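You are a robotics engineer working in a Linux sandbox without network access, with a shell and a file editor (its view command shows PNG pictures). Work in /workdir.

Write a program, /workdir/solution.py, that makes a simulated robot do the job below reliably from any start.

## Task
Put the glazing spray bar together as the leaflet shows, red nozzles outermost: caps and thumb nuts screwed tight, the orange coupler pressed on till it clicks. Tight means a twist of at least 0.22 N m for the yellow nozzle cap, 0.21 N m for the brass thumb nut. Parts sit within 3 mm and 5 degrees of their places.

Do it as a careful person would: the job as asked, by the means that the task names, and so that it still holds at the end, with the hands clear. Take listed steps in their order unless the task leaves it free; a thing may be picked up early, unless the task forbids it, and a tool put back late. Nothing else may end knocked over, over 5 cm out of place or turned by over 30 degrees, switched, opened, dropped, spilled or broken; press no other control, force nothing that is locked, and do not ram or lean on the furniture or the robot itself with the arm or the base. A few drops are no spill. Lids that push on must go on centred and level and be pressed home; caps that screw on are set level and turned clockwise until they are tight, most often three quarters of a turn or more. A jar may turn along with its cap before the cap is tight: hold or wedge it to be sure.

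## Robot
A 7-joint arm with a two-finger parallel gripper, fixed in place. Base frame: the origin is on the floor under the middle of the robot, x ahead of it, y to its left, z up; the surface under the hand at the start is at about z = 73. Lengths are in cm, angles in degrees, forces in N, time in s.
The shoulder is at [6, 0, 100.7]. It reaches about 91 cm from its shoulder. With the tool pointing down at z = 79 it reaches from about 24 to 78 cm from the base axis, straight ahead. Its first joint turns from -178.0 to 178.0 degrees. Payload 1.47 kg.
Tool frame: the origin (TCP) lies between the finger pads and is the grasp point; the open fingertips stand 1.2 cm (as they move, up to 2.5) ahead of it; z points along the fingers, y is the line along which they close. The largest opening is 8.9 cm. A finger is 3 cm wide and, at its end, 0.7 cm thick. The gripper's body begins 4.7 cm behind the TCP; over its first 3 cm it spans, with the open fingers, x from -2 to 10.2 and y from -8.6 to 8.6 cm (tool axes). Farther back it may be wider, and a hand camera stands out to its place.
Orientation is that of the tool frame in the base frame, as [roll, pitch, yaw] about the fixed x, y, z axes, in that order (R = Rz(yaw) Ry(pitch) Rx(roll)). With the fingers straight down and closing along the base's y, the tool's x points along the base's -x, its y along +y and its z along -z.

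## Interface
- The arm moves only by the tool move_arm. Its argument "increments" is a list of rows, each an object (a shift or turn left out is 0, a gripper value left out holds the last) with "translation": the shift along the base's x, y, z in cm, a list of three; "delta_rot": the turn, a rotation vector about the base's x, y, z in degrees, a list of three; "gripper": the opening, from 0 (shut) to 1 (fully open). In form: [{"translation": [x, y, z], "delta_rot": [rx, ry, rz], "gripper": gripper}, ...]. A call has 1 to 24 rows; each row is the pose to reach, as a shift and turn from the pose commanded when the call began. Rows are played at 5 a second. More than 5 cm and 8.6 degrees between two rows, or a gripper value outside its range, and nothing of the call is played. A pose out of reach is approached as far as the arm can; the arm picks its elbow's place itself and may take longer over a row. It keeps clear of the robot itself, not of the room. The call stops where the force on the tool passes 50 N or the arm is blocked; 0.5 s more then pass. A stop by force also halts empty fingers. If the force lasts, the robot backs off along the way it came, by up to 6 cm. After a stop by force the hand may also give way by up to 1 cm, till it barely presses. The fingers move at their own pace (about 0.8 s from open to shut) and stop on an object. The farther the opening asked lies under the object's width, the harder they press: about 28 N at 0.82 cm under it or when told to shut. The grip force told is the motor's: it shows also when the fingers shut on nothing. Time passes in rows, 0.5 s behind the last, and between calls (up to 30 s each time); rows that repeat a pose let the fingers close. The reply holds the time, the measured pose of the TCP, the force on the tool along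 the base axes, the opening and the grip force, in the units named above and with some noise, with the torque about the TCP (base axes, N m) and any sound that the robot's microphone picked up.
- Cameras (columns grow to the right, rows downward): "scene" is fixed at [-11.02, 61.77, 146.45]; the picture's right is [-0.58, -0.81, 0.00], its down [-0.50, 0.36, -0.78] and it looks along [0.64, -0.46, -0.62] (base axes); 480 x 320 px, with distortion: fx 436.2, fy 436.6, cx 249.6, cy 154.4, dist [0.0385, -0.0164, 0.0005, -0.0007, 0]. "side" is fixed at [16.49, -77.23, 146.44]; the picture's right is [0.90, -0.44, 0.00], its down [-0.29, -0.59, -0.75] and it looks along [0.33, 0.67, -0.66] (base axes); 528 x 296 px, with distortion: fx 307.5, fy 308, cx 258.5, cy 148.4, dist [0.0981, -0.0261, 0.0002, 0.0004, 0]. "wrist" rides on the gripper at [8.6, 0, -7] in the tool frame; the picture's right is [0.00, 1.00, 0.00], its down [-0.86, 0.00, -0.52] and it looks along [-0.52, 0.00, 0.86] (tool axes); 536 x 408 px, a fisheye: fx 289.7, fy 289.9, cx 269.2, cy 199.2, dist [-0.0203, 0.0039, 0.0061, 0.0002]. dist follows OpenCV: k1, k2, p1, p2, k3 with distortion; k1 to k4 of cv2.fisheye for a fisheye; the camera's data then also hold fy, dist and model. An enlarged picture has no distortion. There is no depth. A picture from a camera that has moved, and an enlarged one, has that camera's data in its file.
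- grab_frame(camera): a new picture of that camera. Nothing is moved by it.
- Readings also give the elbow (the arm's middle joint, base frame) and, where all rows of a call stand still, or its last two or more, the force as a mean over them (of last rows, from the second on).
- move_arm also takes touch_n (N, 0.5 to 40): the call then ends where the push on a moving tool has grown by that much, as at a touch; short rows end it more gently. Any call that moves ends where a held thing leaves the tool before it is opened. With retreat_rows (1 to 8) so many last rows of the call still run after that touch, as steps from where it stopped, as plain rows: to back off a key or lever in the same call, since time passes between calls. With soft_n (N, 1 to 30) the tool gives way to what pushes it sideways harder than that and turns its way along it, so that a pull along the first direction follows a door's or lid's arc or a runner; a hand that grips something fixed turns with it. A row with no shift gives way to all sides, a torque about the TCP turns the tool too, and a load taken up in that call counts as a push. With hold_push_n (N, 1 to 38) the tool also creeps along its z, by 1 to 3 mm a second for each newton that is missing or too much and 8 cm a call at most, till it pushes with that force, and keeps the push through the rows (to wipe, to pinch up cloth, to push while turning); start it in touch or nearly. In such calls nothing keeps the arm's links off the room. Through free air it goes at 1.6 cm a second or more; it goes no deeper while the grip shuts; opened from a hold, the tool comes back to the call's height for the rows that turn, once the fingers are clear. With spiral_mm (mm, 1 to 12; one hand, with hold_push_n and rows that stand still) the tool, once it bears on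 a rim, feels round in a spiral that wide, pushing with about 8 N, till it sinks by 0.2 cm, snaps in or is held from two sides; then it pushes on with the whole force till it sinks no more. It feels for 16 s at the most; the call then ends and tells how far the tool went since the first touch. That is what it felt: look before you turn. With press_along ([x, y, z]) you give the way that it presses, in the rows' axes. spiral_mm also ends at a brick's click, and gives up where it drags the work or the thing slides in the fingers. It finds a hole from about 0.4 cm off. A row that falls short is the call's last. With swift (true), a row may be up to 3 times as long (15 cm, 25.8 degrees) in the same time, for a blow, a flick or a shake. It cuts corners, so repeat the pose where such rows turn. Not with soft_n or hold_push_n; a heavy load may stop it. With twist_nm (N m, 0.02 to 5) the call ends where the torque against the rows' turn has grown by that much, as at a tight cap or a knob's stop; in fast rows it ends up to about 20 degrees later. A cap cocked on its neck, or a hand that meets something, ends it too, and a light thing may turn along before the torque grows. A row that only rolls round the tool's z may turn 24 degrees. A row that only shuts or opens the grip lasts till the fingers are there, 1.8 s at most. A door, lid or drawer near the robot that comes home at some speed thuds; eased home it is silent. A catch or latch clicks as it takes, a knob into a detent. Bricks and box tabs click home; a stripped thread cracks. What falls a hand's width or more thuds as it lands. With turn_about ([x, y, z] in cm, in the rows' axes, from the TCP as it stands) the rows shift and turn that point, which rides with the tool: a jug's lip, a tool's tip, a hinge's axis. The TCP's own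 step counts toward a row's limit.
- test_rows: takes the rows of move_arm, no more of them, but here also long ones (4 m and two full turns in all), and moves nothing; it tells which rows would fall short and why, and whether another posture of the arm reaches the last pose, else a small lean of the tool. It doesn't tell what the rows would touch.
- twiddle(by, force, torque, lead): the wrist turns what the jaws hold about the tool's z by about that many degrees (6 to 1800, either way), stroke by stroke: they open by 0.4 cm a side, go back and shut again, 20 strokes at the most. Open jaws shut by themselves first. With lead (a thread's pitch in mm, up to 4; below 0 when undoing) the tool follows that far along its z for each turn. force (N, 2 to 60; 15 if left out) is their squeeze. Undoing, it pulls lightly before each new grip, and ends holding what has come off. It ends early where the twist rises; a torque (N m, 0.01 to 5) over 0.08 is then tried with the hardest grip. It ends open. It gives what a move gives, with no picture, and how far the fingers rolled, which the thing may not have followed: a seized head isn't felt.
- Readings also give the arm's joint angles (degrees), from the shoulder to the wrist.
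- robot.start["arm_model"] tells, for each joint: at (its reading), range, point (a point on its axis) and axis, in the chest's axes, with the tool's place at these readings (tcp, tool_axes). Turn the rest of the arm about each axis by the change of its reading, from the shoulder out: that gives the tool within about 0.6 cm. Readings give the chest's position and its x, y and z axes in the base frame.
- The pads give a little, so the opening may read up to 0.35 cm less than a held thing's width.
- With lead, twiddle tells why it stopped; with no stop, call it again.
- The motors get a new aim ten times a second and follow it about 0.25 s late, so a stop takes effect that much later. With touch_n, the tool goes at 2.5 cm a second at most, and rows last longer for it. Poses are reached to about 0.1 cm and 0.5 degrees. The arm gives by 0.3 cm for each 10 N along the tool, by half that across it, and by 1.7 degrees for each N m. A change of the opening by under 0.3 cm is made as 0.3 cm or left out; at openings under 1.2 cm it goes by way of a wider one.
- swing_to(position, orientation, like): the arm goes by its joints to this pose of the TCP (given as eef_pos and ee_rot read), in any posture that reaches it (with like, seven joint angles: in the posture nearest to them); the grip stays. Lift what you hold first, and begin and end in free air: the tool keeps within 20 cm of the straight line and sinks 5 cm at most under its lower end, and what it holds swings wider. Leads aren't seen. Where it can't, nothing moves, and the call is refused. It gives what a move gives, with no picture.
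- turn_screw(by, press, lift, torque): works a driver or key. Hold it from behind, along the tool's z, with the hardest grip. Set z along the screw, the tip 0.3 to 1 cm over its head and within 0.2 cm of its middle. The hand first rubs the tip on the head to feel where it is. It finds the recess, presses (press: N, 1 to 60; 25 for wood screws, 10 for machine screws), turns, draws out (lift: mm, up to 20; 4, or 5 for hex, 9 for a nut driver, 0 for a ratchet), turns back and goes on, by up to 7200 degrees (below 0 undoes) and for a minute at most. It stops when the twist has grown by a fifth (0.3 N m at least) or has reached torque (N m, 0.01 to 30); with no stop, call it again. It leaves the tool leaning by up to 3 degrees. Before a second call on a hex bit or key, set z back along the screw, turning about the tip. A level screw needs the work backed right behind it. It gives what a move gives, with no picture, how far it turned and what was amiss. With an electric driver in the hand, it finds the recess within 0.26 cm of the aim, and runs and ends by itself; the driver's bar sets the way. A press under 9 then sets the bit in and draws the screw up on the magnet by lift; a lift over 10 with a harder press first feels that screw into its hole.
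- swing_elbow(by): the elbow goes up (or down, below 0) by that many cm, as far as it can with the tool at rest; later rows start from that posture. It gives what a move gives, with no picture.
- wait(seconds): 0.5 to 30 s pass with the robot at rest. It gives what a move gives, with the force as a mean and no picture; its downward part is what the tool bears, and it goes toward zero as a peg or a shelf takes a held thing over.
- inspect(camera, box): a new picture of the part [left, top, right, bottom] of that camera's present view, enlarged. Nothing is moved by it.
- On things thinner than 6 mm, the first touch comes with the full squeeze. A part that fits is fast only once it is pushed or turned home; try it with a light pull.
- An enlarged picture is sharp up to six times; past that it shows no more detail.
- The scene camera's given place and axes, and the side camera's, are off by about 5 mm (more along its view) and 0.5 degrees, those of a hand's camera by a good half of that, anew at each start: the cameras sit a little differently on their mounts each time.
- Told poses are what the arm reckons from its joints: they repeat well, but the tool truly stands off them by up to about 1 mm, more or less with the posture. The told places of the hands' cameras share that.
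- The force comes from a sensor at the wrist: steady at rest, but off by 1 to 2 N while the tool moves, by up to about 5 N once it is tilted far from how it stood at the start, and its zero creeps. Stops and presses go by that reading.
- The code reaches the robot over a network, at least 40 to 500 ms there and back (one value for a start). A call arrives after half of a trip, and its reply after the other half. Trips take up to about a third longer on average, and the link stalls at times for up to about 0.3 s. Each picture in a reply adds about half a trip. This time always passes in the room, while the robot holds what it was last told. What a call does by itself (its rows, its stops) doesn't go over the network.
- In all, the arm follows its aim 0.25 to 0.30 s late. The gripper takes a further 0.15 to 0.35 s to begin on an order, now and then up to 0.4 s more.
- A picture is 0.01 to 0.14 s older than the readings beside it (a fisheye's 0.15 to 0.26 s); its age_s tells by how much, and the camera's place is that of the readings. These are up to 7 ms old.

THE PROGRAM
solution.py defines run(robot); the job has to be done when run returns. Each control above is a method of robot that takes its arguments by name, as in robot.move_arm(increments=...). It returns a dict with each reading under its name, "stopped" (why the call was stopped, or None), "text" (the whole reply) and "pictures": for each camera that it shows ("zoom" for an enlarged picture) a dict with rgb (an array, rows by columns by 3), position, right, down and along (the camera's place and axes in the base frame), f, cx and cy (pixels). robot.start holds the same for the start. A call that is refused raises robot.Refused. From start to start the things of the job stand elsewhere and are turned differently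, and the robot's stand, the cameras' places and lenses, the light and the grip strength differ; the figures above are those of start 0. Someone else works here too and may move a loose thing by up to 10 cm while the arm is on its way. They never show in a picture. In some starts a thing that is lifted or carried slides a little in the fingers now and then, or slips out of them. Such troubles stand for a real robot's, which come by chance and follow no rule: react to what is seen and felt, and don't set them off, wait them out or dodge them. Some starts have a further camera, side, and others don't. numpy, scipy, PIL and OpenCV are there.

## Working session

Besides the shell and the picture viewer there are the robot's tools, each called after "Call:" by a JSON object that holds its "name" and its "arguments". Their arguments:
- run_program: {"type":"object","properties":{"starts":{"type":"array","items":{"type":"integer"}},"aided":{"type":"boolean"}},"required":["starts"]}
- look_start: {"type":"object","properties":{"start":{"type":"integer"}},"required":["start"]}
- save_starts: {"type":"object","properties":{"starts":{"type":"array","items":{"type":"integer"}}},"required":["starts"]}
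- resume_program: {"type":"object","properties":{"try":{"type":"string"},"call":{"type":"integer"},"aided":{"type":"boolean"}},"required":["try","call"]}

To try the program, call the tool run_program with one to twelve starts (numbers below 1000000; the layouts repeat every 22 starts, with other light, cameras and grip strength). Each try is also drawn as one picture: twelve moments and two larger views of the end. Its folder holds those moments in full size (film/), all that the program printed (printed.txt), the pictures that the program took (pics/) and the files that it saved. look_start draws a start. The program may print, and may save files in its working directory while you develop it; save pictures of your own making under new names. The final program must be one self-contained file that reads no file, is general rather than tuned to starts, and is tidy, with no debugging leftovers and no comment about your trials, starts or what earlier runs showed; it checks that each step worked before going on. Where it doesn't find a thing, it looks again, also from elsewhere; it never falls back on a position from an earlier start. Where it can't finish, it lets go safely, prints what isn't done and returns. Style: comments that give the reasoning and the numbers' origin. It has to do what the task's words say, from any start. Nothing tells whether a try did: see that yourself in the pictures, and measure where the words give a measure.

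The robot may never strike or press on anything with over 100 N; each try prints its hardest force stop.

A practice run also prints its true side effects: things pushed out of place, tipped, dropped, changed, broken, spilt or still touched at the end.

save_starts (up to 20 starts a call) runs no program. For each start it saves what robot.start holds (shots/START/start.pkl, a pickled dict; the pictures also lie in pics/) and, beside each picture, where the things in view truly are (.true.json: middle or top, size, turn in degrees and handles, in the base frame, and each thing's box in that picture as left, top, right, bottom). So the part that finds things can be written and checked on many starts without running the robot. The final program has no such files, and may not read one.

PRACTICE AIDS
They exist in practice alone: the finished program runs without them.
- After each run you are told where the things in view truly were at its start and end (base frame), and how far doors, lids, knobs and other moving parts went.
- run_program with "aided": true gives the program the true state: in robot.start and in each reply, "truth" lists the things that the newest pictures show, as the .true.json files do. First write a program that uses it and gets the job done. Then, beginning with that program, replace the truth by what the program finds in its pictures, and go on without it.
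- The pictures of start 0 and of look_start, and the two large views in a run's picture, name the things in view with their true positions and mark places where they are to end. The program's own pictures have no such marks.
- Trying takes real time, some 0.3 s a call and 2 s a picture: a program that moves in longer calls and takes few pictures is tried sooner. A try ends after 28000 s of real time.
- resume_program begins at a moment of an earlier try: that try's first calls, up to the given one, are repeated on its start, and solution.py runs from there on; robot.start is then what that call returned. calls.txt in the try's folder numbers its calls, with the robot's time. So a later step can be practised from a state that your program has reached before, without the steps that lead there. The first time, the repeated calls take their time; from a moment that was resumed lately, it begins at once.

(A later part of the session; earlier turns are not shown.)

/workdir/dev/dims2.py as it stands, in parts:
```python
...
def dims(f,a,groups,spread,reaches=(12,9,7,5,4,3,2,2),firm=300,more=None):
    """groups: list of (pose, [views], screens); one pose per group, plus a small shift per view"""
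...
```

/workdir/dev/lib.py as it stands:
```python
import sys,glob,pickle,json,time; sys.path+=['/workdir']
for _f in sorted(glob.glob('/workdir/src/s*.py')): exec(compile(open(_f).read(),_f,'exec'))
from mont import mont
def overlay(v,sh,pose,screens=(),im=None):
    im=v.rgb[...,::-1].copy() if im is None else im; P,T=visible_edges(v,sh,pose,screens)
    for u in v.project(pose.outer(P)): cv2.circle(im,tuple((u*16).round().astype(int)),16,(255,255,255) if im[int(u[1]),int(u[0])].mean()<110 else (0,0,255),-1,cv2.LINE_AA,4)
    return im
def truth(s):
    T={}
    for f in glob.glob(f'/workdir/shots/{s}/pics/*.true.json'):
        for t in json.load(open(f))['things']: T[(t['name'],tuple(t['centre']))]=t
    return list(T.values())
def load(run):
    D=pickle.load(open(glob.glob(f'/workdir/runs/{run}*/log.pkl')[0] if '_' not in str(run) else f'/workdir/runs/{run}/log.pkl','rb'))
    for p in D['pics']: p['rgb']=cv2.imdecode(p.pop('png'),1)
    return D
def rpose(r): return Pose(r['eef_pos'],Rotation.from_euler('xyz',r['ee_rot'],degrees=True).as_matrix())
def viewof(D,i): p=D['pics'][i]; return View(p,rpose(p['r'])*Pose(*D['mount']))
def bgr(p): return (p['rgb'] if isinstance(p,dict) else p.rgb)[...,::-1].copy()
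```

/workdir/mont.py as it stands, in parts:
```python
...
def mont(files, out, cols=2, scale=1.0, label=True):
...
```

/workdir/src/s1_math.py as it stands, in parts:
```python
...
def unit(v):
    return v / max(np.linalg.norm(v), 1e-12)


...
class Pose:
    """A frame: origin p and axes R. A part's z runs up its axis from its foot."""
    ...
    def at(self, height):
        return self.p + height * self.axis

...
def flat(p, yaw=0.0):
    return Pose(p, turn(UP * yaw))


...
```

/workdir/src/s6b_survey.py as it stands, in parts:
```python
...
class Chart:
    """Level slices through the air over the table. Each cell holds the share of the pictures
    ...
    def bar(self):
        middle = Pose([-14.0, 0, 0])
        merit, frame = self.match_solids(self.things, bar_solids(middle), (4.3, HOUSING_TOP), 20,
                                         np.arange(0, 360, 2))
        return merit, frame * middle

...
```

```bash
cd /workdir && sed -n '/screwed -2173/,$p' runs/015_start0/log.txt | sed -n '/screwed -21[0-9][0-9]/h;p' | awk '/CHECK brass/{n++} n>=2' | grep -v "fit look_at_seat" | cut -c1-210 | grep -v "swing_to  .*Tz -\?0.0[0-9]$\|#[0-9]* pic" | head -90
```

```text
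CHECK brass nut True [-0.02, -0.02, 0.06] 0.573
 examine orange coupler [49.75 -48.75 72.99 t0.0 y0] -> orange coupler [48.99 -47.08 74.18 t90.3 y-177] m 0.844 pic 175 0.4s
   #984 swing_to  [50.0, -46.58, 83.53] w 3.96 gf 0.1 F [0.4, 0.8, -0.1] Tz 0.0
   #985 move_arm  [50.03, -46.58, 83.55] w 2.44 gf 0.0 F [0.6, 0.8, 0.1] Tz 0.0
 examine orange coupler [50.10 -46.30 72.99 t0.0 y0] -> orange coupler [48.65 -46.73 74.20 t89.6 y-50] m 0.338 pic 176 0.4s
SETBACK the orange coupler isn't where it was
   #988 move_arm  [50.03, -46.58, 83.55] w 3.56 gf 0.1 F [0.5, 0.9, 0.1] Tz -0.01
   #989 move_arm {'touch_n': 8} [49.8, -47.17, 89.04] w 3.56 gf 0.0 F [0.5, 0.9, 0.2] Tz -0.01
   #991 move_arm  [50.34, -45.26, 96.94] w 8.88 gf 0.0 F [0.5, 0.9, 0.3] Tz -0.02
   #1010 swing_to  [45.97, -23.34, 104.03] w 8.88 gf 0.0 F [0.5, 0.5, 0.0] Tz 0.0
SURVEY bar [36.45 -63.45 72.99 t0.0 y-0] tray [60.95 32.80 72.99 t0.0 y90] leaflet [77.75 -9.90 72.99 t0.0 y6] 17 yel(59,7) yel(59,-0) yel(59,14) yel(59,-7) yel(66,-14) yel(52,-14) red(61,-7) gre(54,14) red(61,
 fit measure_bar cover d [1.9, -0.32, 0.0] tilt 0.1 m 0.092 pic 185
SETBACK the bar isn't as expected
SURVEY bar [57.80 -14.80 72.99 t0.0 y90] tray [60.95 32.80 72.99 t0.0 y90] leaflet [77.75 -9.55 72.99 t0.0 y6] 6 gre(95,12) red(59,15) gre(101,-29) red(59,11) gre(103,-28) ora(50,-48)
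 fit measure_bar cover d [-0.16, 0.17, -0.02] tilt 0.7 m 0.652 pic 194
 fit measure_bar yellow cap d [0.22, 0.06, -0.06] tilt 0.5 m 0.735 pic 195
bar [57.64 -14.63 72.99 t0.0 y89]
   #1050 move_arm  [50.1, -47.99, 83.34] w 2.4 gf 0.1 F [0.5, 0.6, 0.3] Tz -0.02
 examine orange coupler [50.10 -48.05 72.99 t0.0 y0] -> orange coupler [48.99 -47.05 74.23 t90.2 y134] m 0.817 pic 196 0.4s
   #1054 move_arm  [49.7, -47.73, 81.3] w 3.72 gf 0.1 F [0.4, 0.5, 0.2] Tz -0.03
 examine orange coupler [48.99 -47.05 74.23 t90.2 y134] -> orange coupler [48.98 -47.07 74.17 t90.2 y121] m 0.84 pic 197 0.1s
   #1057 move_arm {'touch_n': 4} [50.36, -48.45, 79.68] w 3.72 gf 0.0 F [0.3, 0.5, 0.1] Tz -0.01
   #1058 move_arm {'touch_n': 3} [50.28, -48.26, 75.62] w 3.72 gf 0.1 F [0.4, 0.7, 0.1] Tz 0.0
   #1059 move_arm  [50.2, -48.22, 75.64] w 2.56 gf 27.9 F [0.6, 0.6, 0.2] Tz -0.01
   #1060 move_arm  [50.26, -48.24, 80.67] w 2.56 gf 28.2 F [0.4, 0.6, 0.0] Tz -0.01
 grabbed orange coupler hold [-1.57, 0.01, 1.59] tool [50.24 -48.30 75.71 t176.0 y-44] after 4.0 drop 0.0 w 2.56
 held True [-1.52, 0.01, 1.54] axis [1.0, -0.01, -0.08] m 0.75 pic 198
 put_down [45.45 -44.62 75.72 t176.0 y20] 0.1s
   #1064 move_arm {'touch_n': 3} [45.46, -44.68, 77.25] w 2.56 gf 27.2 F [0.5, 0.6, 0.2] Tz -0.02
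   #1065 move_arm {'touch_n': 2} [45.45, -44.61, 75.67] w 2.56 gf 28.1 F [0.7, 0.6, 0.2] Tz -0.02
   #1066 move_arm  [45.43, -44.6, 75.66] w 3.64 gf 0.1 F [0.5, 0.6, 0.2] Tz -0.02
   #1067 move_arm {'touch_n': 8} [45.69, -44.48, 81.11] w 3.64 gf 0.0 F [0.3, 0.8, 0.0] Tz 0.0
   #1068 swing_to  [47.77, -43.72, 81.22] w 3.64 gf 0.1 F [0.9, 0.5, 0.1] Tz 0.0
   #1069 move_arm  [47.81, -43.69, 81.24] w 3.64 gf 0.1 F [0.9, 0.6, 0.0] Tz 0.0
 examine orange coupler [43.93 -45.17 74.24 t89.7 y-5] -> orange coupler [43.99 -45.51 74.18 t89.5 y-43] m 0.733 pic 199 0.1s
   #1072 move_arm {'touch_n': 4} [47.55, -44.27, 79.59] w 3.64 gf 0.0 F [0.9, 0.7, 0.5] Tz 0.01
   #1073 move_arm {'touch_n': 3} [46.64, -44.52, 76.05] w 3.64 gf 0.2 F [1.0, 0.8, 0.3] Tz 0.01
   #1074 move_arm  [46.61, -44.55, 76.05] w 2.6 gf 28.0 F [0.7, 0.7, 0.4] Tz 0.01
   #1075 move_arm  [46.58, -44.5, 81.07] w 2.6 gf 27.9 F [0.6, 0.6, -0.3] Tz 0.01
 grabbed orange coupler hold [-1.59, -0.01, 2.96] tool [46.59 -44.55 76.02 t152.0 y20] after -61.504 drop 0.0 w 2.6
 held True [-1.52, -0.02, 2.93] axis [0.88, 0.01, -0.48] m 0.75 pic 200
 put_down [47.39 -42.71 75.73 t118.5 y40] 0.2s
   #1079 swing_to  [47.35, -42.75, 80.26] w 2.6 gf 28.2 F [0.0, 1.0, -0.5] Tz -0.11
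   #1080 move_arm {'touch_n': 3} [47.43, -42.6, 77.19] w 2.6 gf 28.0 F [0.1, 0.8, -0.4] Tz -0.08
   #1081 move_arm {'touch_n': 2} [47.42, -42.8, 75.73] w 2.6 gf 27.4 F [0.2, 0.6, 0.5] Tz -0.09 STOP stopped in row 8: the force on the tool changed by as much as was asked; the commanded pose now lies on the r
   #1082 move_arm  [47.42, -42.8, 75.73] w 3.68 gf 0.1 F [0.1, 0.9, -0.3] Tz -0.11
   #1083 move_arm {'touch_n': 8} [45.33, -44.51, 79.66] w 3.68 gf 0.1 F [0.2, 0.7, -0.3] Tz -0.08
   #1086 move_arm  [48.82, -41.69, 83.38] w 2.4 gf 0.2 F [0.4, 0.6, 0.2] Tz -0.01
 examine orange coupler [48.83 -41.59 73.01 t0.6 y39] -> orange coupler [48.75 -41.67 73.05 t1.2 y39] m 0.734 pic 201 0.1s
   #1089 move_arm {'touch_n': 4} [48.84, -41.59, 81.72] w 2.4 gf 0.1 F [0.4, 0.7, 0.1] Tz 0.0
   #1090 move_arm {'touch_n': 3} [48.88, -41.58, 77.99] w 2.4 gf 0.0 F [0.4, 0.4, 0.3] Tz -0.02
   #1091 move_arm  [48.88, -41.58, 78.02] w 1.24 gf 27.6 F [0.5, 0.4, 0.3] Tz -0.02
   #1092 move_arm  [48.87, -41.54, 82.96] w 1.24 gf 28.0 F [0.5, 0.4, -0.1] Tz -0.02
 grabbed orange coupler hold [-0.07, -0.0, 4.97] tool [48.84 -41.62 77.93 t178.8 y30] after None drop 0.0 w 1.24
 fit  cover d [0.02, -0.03, 0.0] tilt 0.5 m 0.689 pic 202
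 held True [-0.05, -0.0, 5.07] axis [-0.01, -0.0, -1.0] m 0.6 pic 203
   #1097 move_arm {'touch_n': 4} [57.7, -14.37, 87.98] w 1.24 gf 27.6 F [0.5, 0.6, -0.1] Tz -0.01
 held True [-0.05, -0.01, 5.08] axis [-0.01, 0.0, -1.0] m 0.62 pic 204
   #1100 move_arm  [57.73, -14.59, 88.13] w 1.24 gf 28.3 F [0.5, 0.4, 0.0] Tz -0.01
   #1102 move_arm {'touch_n': 3} [57.71, -14.59, 86.31] w 1.24 gf 28.2 F [0.3, 0.8, 0.6] Tz -0.01 STOP stopped in row 12: the force on the tool changed by as much as was asked; the commanded pose now lies on th
   #1104 move_arm {'touch_n': 3} [57.72, -14.59, 86.31] w 1.24 gf 27.5 F [0.4, 0.8, 0.5] Tz -0.01 STOP stopped in row 3: the force on the tool changed by as much as was asked; the commanded pose now lies on the
 lower short 0.154 side [0.03, -0.03] F [0.5, 0.9, 0.4]
   #1106 move_arm {'hold_push_n': 15} [57.79, -14.6, 86.27] w 1.24 gf 28.1 F [-6.1, 2.6, 14.3] Tz -0.02
   #1107 move_arm {'hold_push_n': 25} [57.74, -14.55, 86.14] w 1.24 gf 27.6 F [-11.2, 5.1, 24.3] Tz -0.06 heard: snap
   #1108 move_arm {'hold_push_n': 38} [57.78, -14.53, 85.83] w 1.24 gf 27.8 F [-18.5, 6.8, 37.9] Tz -0.02
SETBACK the coupler didn't click
   #1109 move_arm {'touch_n': 6} [57.73, -14.53, 85.83] w 1.24 gf 27.9 F [1.3, 2.2, -0.1] Tz -0.02 STOP stopped in row 7: the force on the tool changed by as much as was asked; the commanded pose now lies on th
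 held False [-0.05, -0.01, 5.08] axis [-0.01, 0.0, -1.0] m 0.4 pic 205
 put_down [60.44 -26.77 78.09 t180.0 y60] 0.1s
   #1112 swing_to  [58.21, -15.29, 85.83] w 1.24 gf 27.5 F [3.6, -1.8, -0.2] Tz -0.02 STOP the force on the tool passed its limit at 51 N (the readings are from after the stop); the commanded pose is now the me
SETBACK the arm was stopped on its way
   #1113 move_arm {'touch_n': 6} [58.18, -15.3, 85.83] w 1.24 gf 28.1 F [0.6, 1.5, 0.3] Tz -0.03 STOP stopped in row 2: the force on the tool changed by as much as was asked; the commanded pose now lies on the 
 held False [-0.05, -0.01, 5.08] axis [-0.01, 0.0, -1.0] m 0.41 pic 206
 put_down [57.57 -26.86 78.09 t180.0 y-20] 0.1s
   #1116 swing_to  [59.24, -23.87, 85.82] w 1.2 gf 27.4 F [-1.3, -11.0, -0.5] Tz -0.11 STOP the force on the tool passed its limit at 55 N (the readings are from after the stop); the commanded pose is now the m
SETBACK the arm was stopped on its way
   #1117 move_arm {'touch_n': 6} [59.16, -23.82, 85.81] w 1.2 gf 27.7 F [-2.5, 2.4, 1.4] Tz -0.03 STOP stopped in row 3: the force on the tool changed by as much as was asked; the commanded pose now lies on the
 held True [0.22, 0.0, 4.89] axis [0.02, -0.01, -1.0] m 0.53 pic 207
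 put_down [60.44 -26.57 77.91 t180.0 y-100] 0.1s
   #1120 swing_to  [59.88, -24.46, 85.81] w 1.24 gf 28.0 F [-1.3, 0.5, 1.2] Tz -0.01 STOP the force on the tool passed its limit at 62 N (the readings are from after the stop); the commanded pose is now the mea
SETBACK the arm was stopped on its way
   #1121 move_arm {'touch_n': 6} [59.88, -24.46, 85.81] w 1.24 gf 27.7 F [-0.7, 0.5, -1.3] Tz -0.02 STOP stopped in row 3: the force on the tool changed by as much as was asked; the commanded pose now lies on t
 held False [0.22, 0.0, 4.89] axis [0.02, -0.01, -1.0] m 0.35 pic 208
 put_down [54.64 -29.51 77.91 t180.0 y-100] 0.1s
   #1124 swing_to  [57.07, -28.28, 85.82] w 1.24 gf 27.6 F [15.8, 18.2, 40.1] Tz -0.23
SETBACK the arm was stopped on its way
   #1125 move_arm {'touch_n': 6} [57.1, -28.27, 85.82] w 1.24 gf 27.9 F [1.9, 0.9, -0.1] Tz -0.08 STOP stopped in row 2: the force on the tool changed by as much as was asked; the commanded pose now lies on the
 held False [0.22, 0.0, 4.89] axis [0.02, -0.01, -1.0] m 0.35 pic 209
 put_down [51.50 -23.73 77.91 t180.0 y-40] 0.1s
   #1128 swing_to  [54.85, -25.73, 87.27] w 1.2 gf 28.1 F [9.0, -3.3, -3.1] Tz -0.1 STOP the force on the tool passed its limit at 56 N (the readings are from after the stop); the commanded pose is now the meas
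```

View /workdir/runs/015_start0/film.png

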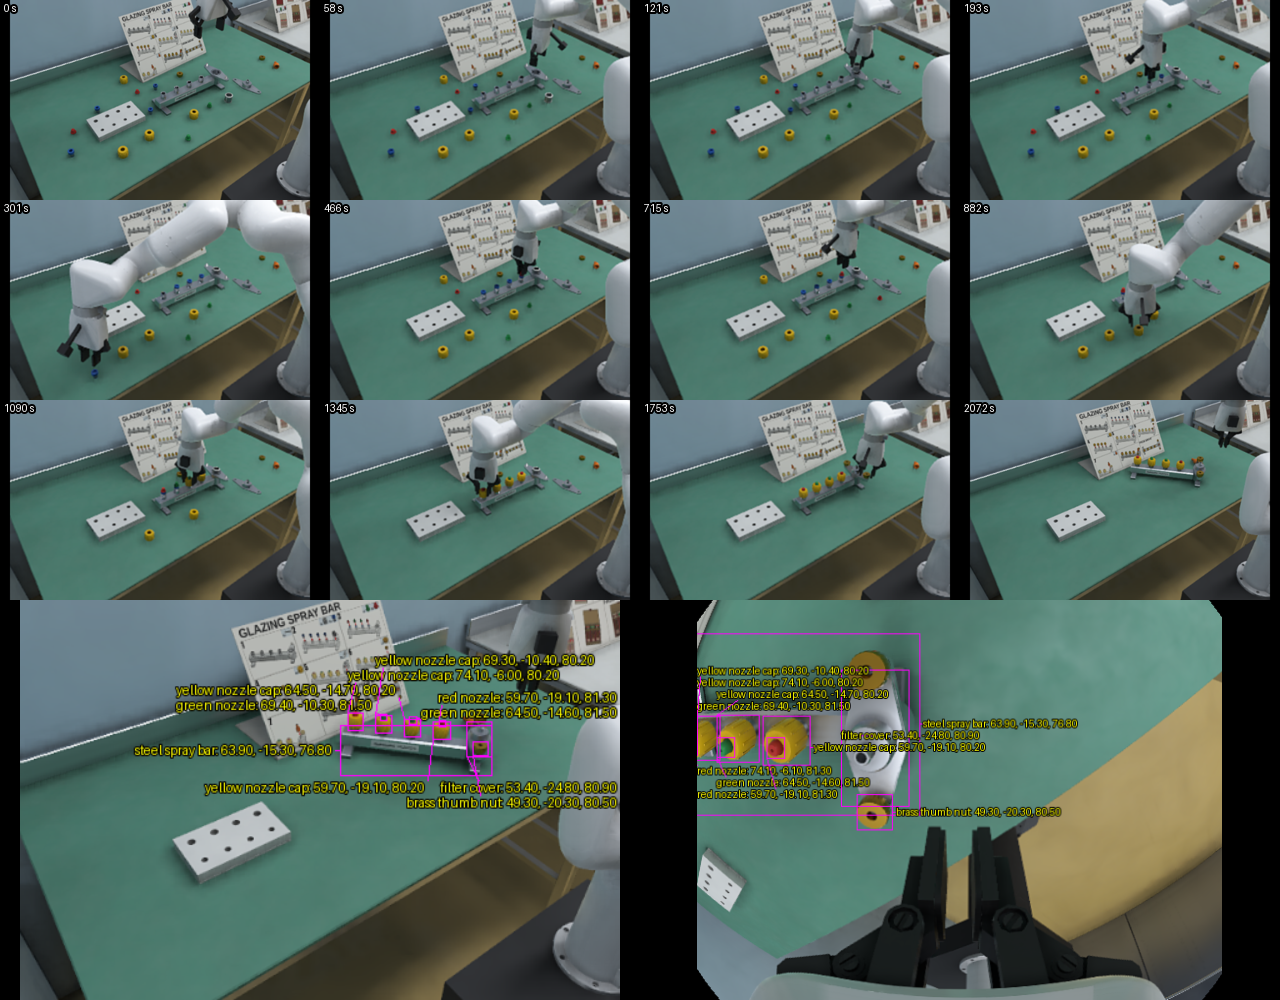

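```bash
cd /workdir
cat > /tmp/a.py <<'EOF'
import sys; sys.path+=['/workdir/dev']
from dims2 import *
G={}
for run in('015','010'):
    D=load(run); z=D['table'][0][2]
    for i,p in enumerate(D['pics']):
        if p['tag']=='look_at' and p.get('merit',0)>.6:
            pose=Pose(*p['pose'])
            if pose.tilt<3 and pose.p[2]<z+.5:
                v=viewof(D,i); top=pose.at(1.5); d=unit(top-v.camera.p); q=pose.p+d*(z-pose.p[2])/d[2]
                G.setdefault(p['shape'],[]).append((flat(q,pose.yaw),[v]))
print({k:len(v) for k,v in G.items()})
sp=[2,2,.02,.2,.2,.001]; ims=[]
def go(name,f,a):
    print(name,end=' '); a,_,im=dims(f,a,G[name],sp,reaches=(7,5,4,3,2,2,2),firm=100); ims.append(im[0]); return a
go('blue strainer',lambda a:[(a[0],0),(a[0],a[1],x_),(a[2],a[1]),(a[2],a[3]-.05),(a[2]-.05,a[3]),(a[4],a[3]),(a[4]-.1,a[3]-.1),(a[4]-.1,.2,x_),(0,.2,x_),(0,0,x_)],[.65,1.8,1,2.7,.645])
nz=lambda a:[(a[0],0),(a[0],a[1],x_),(a[2],a[1]),(a[2],a[3]),(a[4],a[3]),(a[4],a[5]-.16,x_),(a[6],a[5]),(a[7],a[5]),(a[7],0,x_)]
go('red nozzle',nz,[.45,.6,1,.9,.645,2.1,.495,.145]); go('green nozzle',nz,[.45,.6,1,.9,.645,2.4,.495,.145])
go('yellow cap',lambda a:[(a[0],0),(a[0],a[1],x_),(a[2],a[3]),(a[4],a[3]),(a[4],a[5]),(1.2,a[5],x_),(1.2,0)],[1.695,2.45,1.494,2.78,.736,2.38])
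go('brass nut',lambda a:[(.9,0,x_),(.9,a[0],x_),(a[1],a[0]),(a[1],a[3]-.08,x_),(a[2],a[3]),(a[4],a[3]),(a[4],0)],[.6,1.465,1.4,1.8,.48])
go('white filter',lambda a:[(a[0],0),(a[0],a[1],x_),(a[2],a[1]),(a[2],a[3]-.1),(a[4],a[3]),(a[5],a[3]),(a[5],.2,x_),(0,.2,x_),(0,0,x_)],[1.5,2.9,1.55,3.4,1.45,1.18])
mont(ims,'/tmp/m.png',3,0.8)
EOF
python3 /tmp/a.py
```

```text
{}
blue strainer Traceback (most recent call last):
  File "/tmp/a.py", line 16, in <module>
    go('blue strainer',lambda a:[(a[0],0),(a[0],a[1],x_),(a[2],a[1]),(a[2],a[3]-.05),(a[2]-.05,a[3]),(a[4],a[3]),(a[4]-.1,a[3]-.1),(a[4]-.1,.2,x_),(0,.2,x_),(0,0,x_)],[.65,1.8,1,2.7,.645])
    ~~^^^^^^^^^^^^^^^^^^^^^^^^^^^^^^^^^^^^^^^^^^^^^^^^^^^^^^^^^^^^^^^^^^^^^^^^^^^^^^^^^^^^^^^^^^^^^^^^^^^^^^^^^^^^^^^^^^^^^^^^^^^^^^^^^^^^^^^^^^^^^^^^^^^^^^^^^^^^^^^^^^^^^^^^^^^^^^^^^^^^^^
  File "/tmp/a.py", line 15, in go
    print(name,end=' '); a,_,im=dims(f,a,G[name],sp,reaches=(7,5,4,3,2,2,2),firm=100); ims.append(im[0]); return a
                                         ~^^^^^^
KeyError: 'blue strainer'
```

View /tmp/m.png

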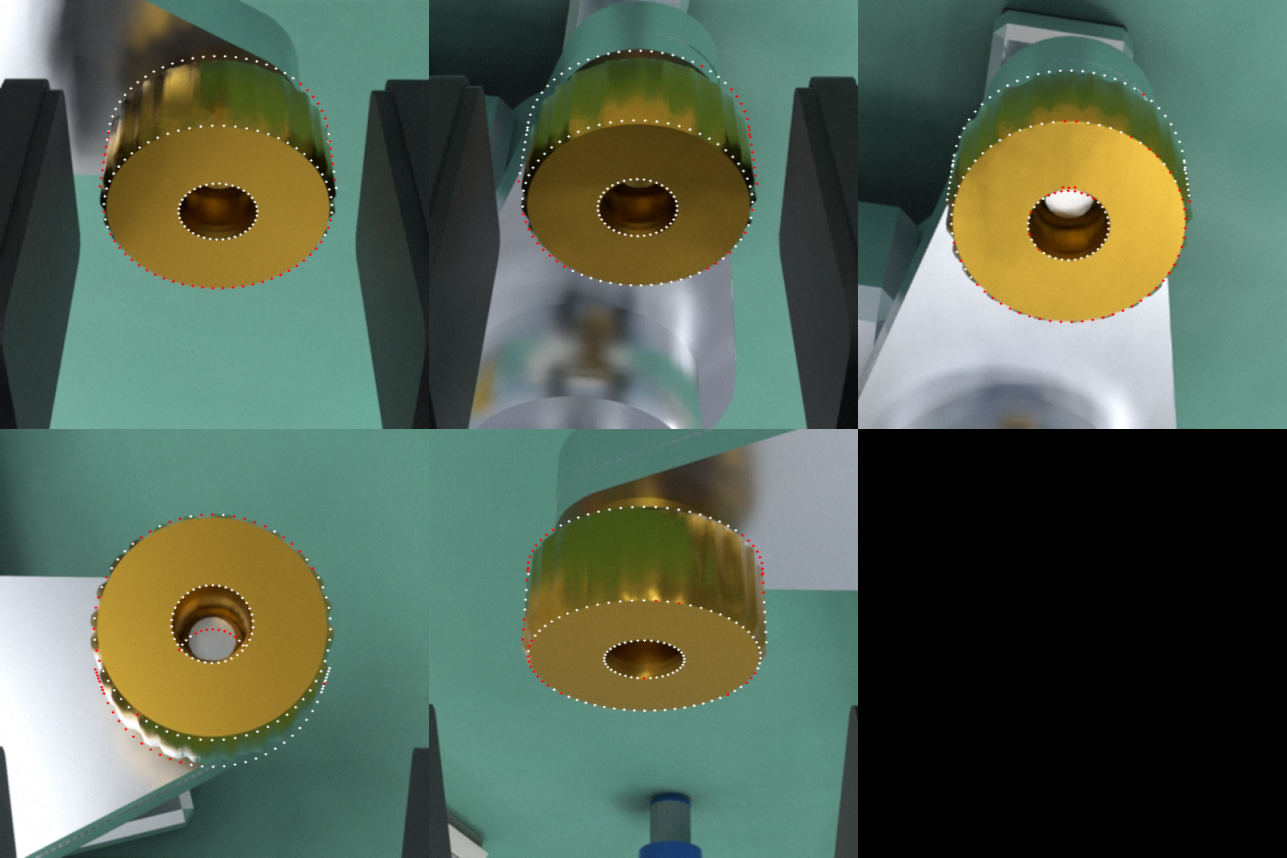

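```bash
cd /workdir && sed -i "s/p\['tag'\]=='look_at' and/'kind0' in p and/" /tmp/a.py && python3 /tmp/a.py
```

```text
{'white filter': 4, 'blue strainer': 7, 'red nozzle': 9, 'green nozzle': 2, 'yellow cap': 9, 'brass nut': 8, 'cover': 2, 'orange coupler': 1}
blue strainer [0.655, 1.778, 1.014, 2.675, 0.651] dz 0.0 shift sd [0.    0.    0.008]
red nozzle [0.45, 0.615, 1.013, 0.912, 0.653, 2.101, 0.497, 0.151] dz 0.0 shift sd [0.    0.    0.007]
green nozzle [0.45, 0.619, 1.013, 0.917, 0.654, 2.36, 0.498, 0.149] dz -0.0 shift sd [0.    0.    0.001]
yellow cap [1.698, 2.308, 1.499, 2.708, 0.751, 2.306] dz 0.001 shift sd [0.    0.    0.015]
brass nut [0.67, 1.474, 1.39, 1.821, 0.488] dz -0.0 shift sd [0.    0.    0.009]
white filter [1.509, 2.826, 1.552, 3.329, 1.45, 1.191] dz -0.0 shift sd [0.    0.    0.004]
```

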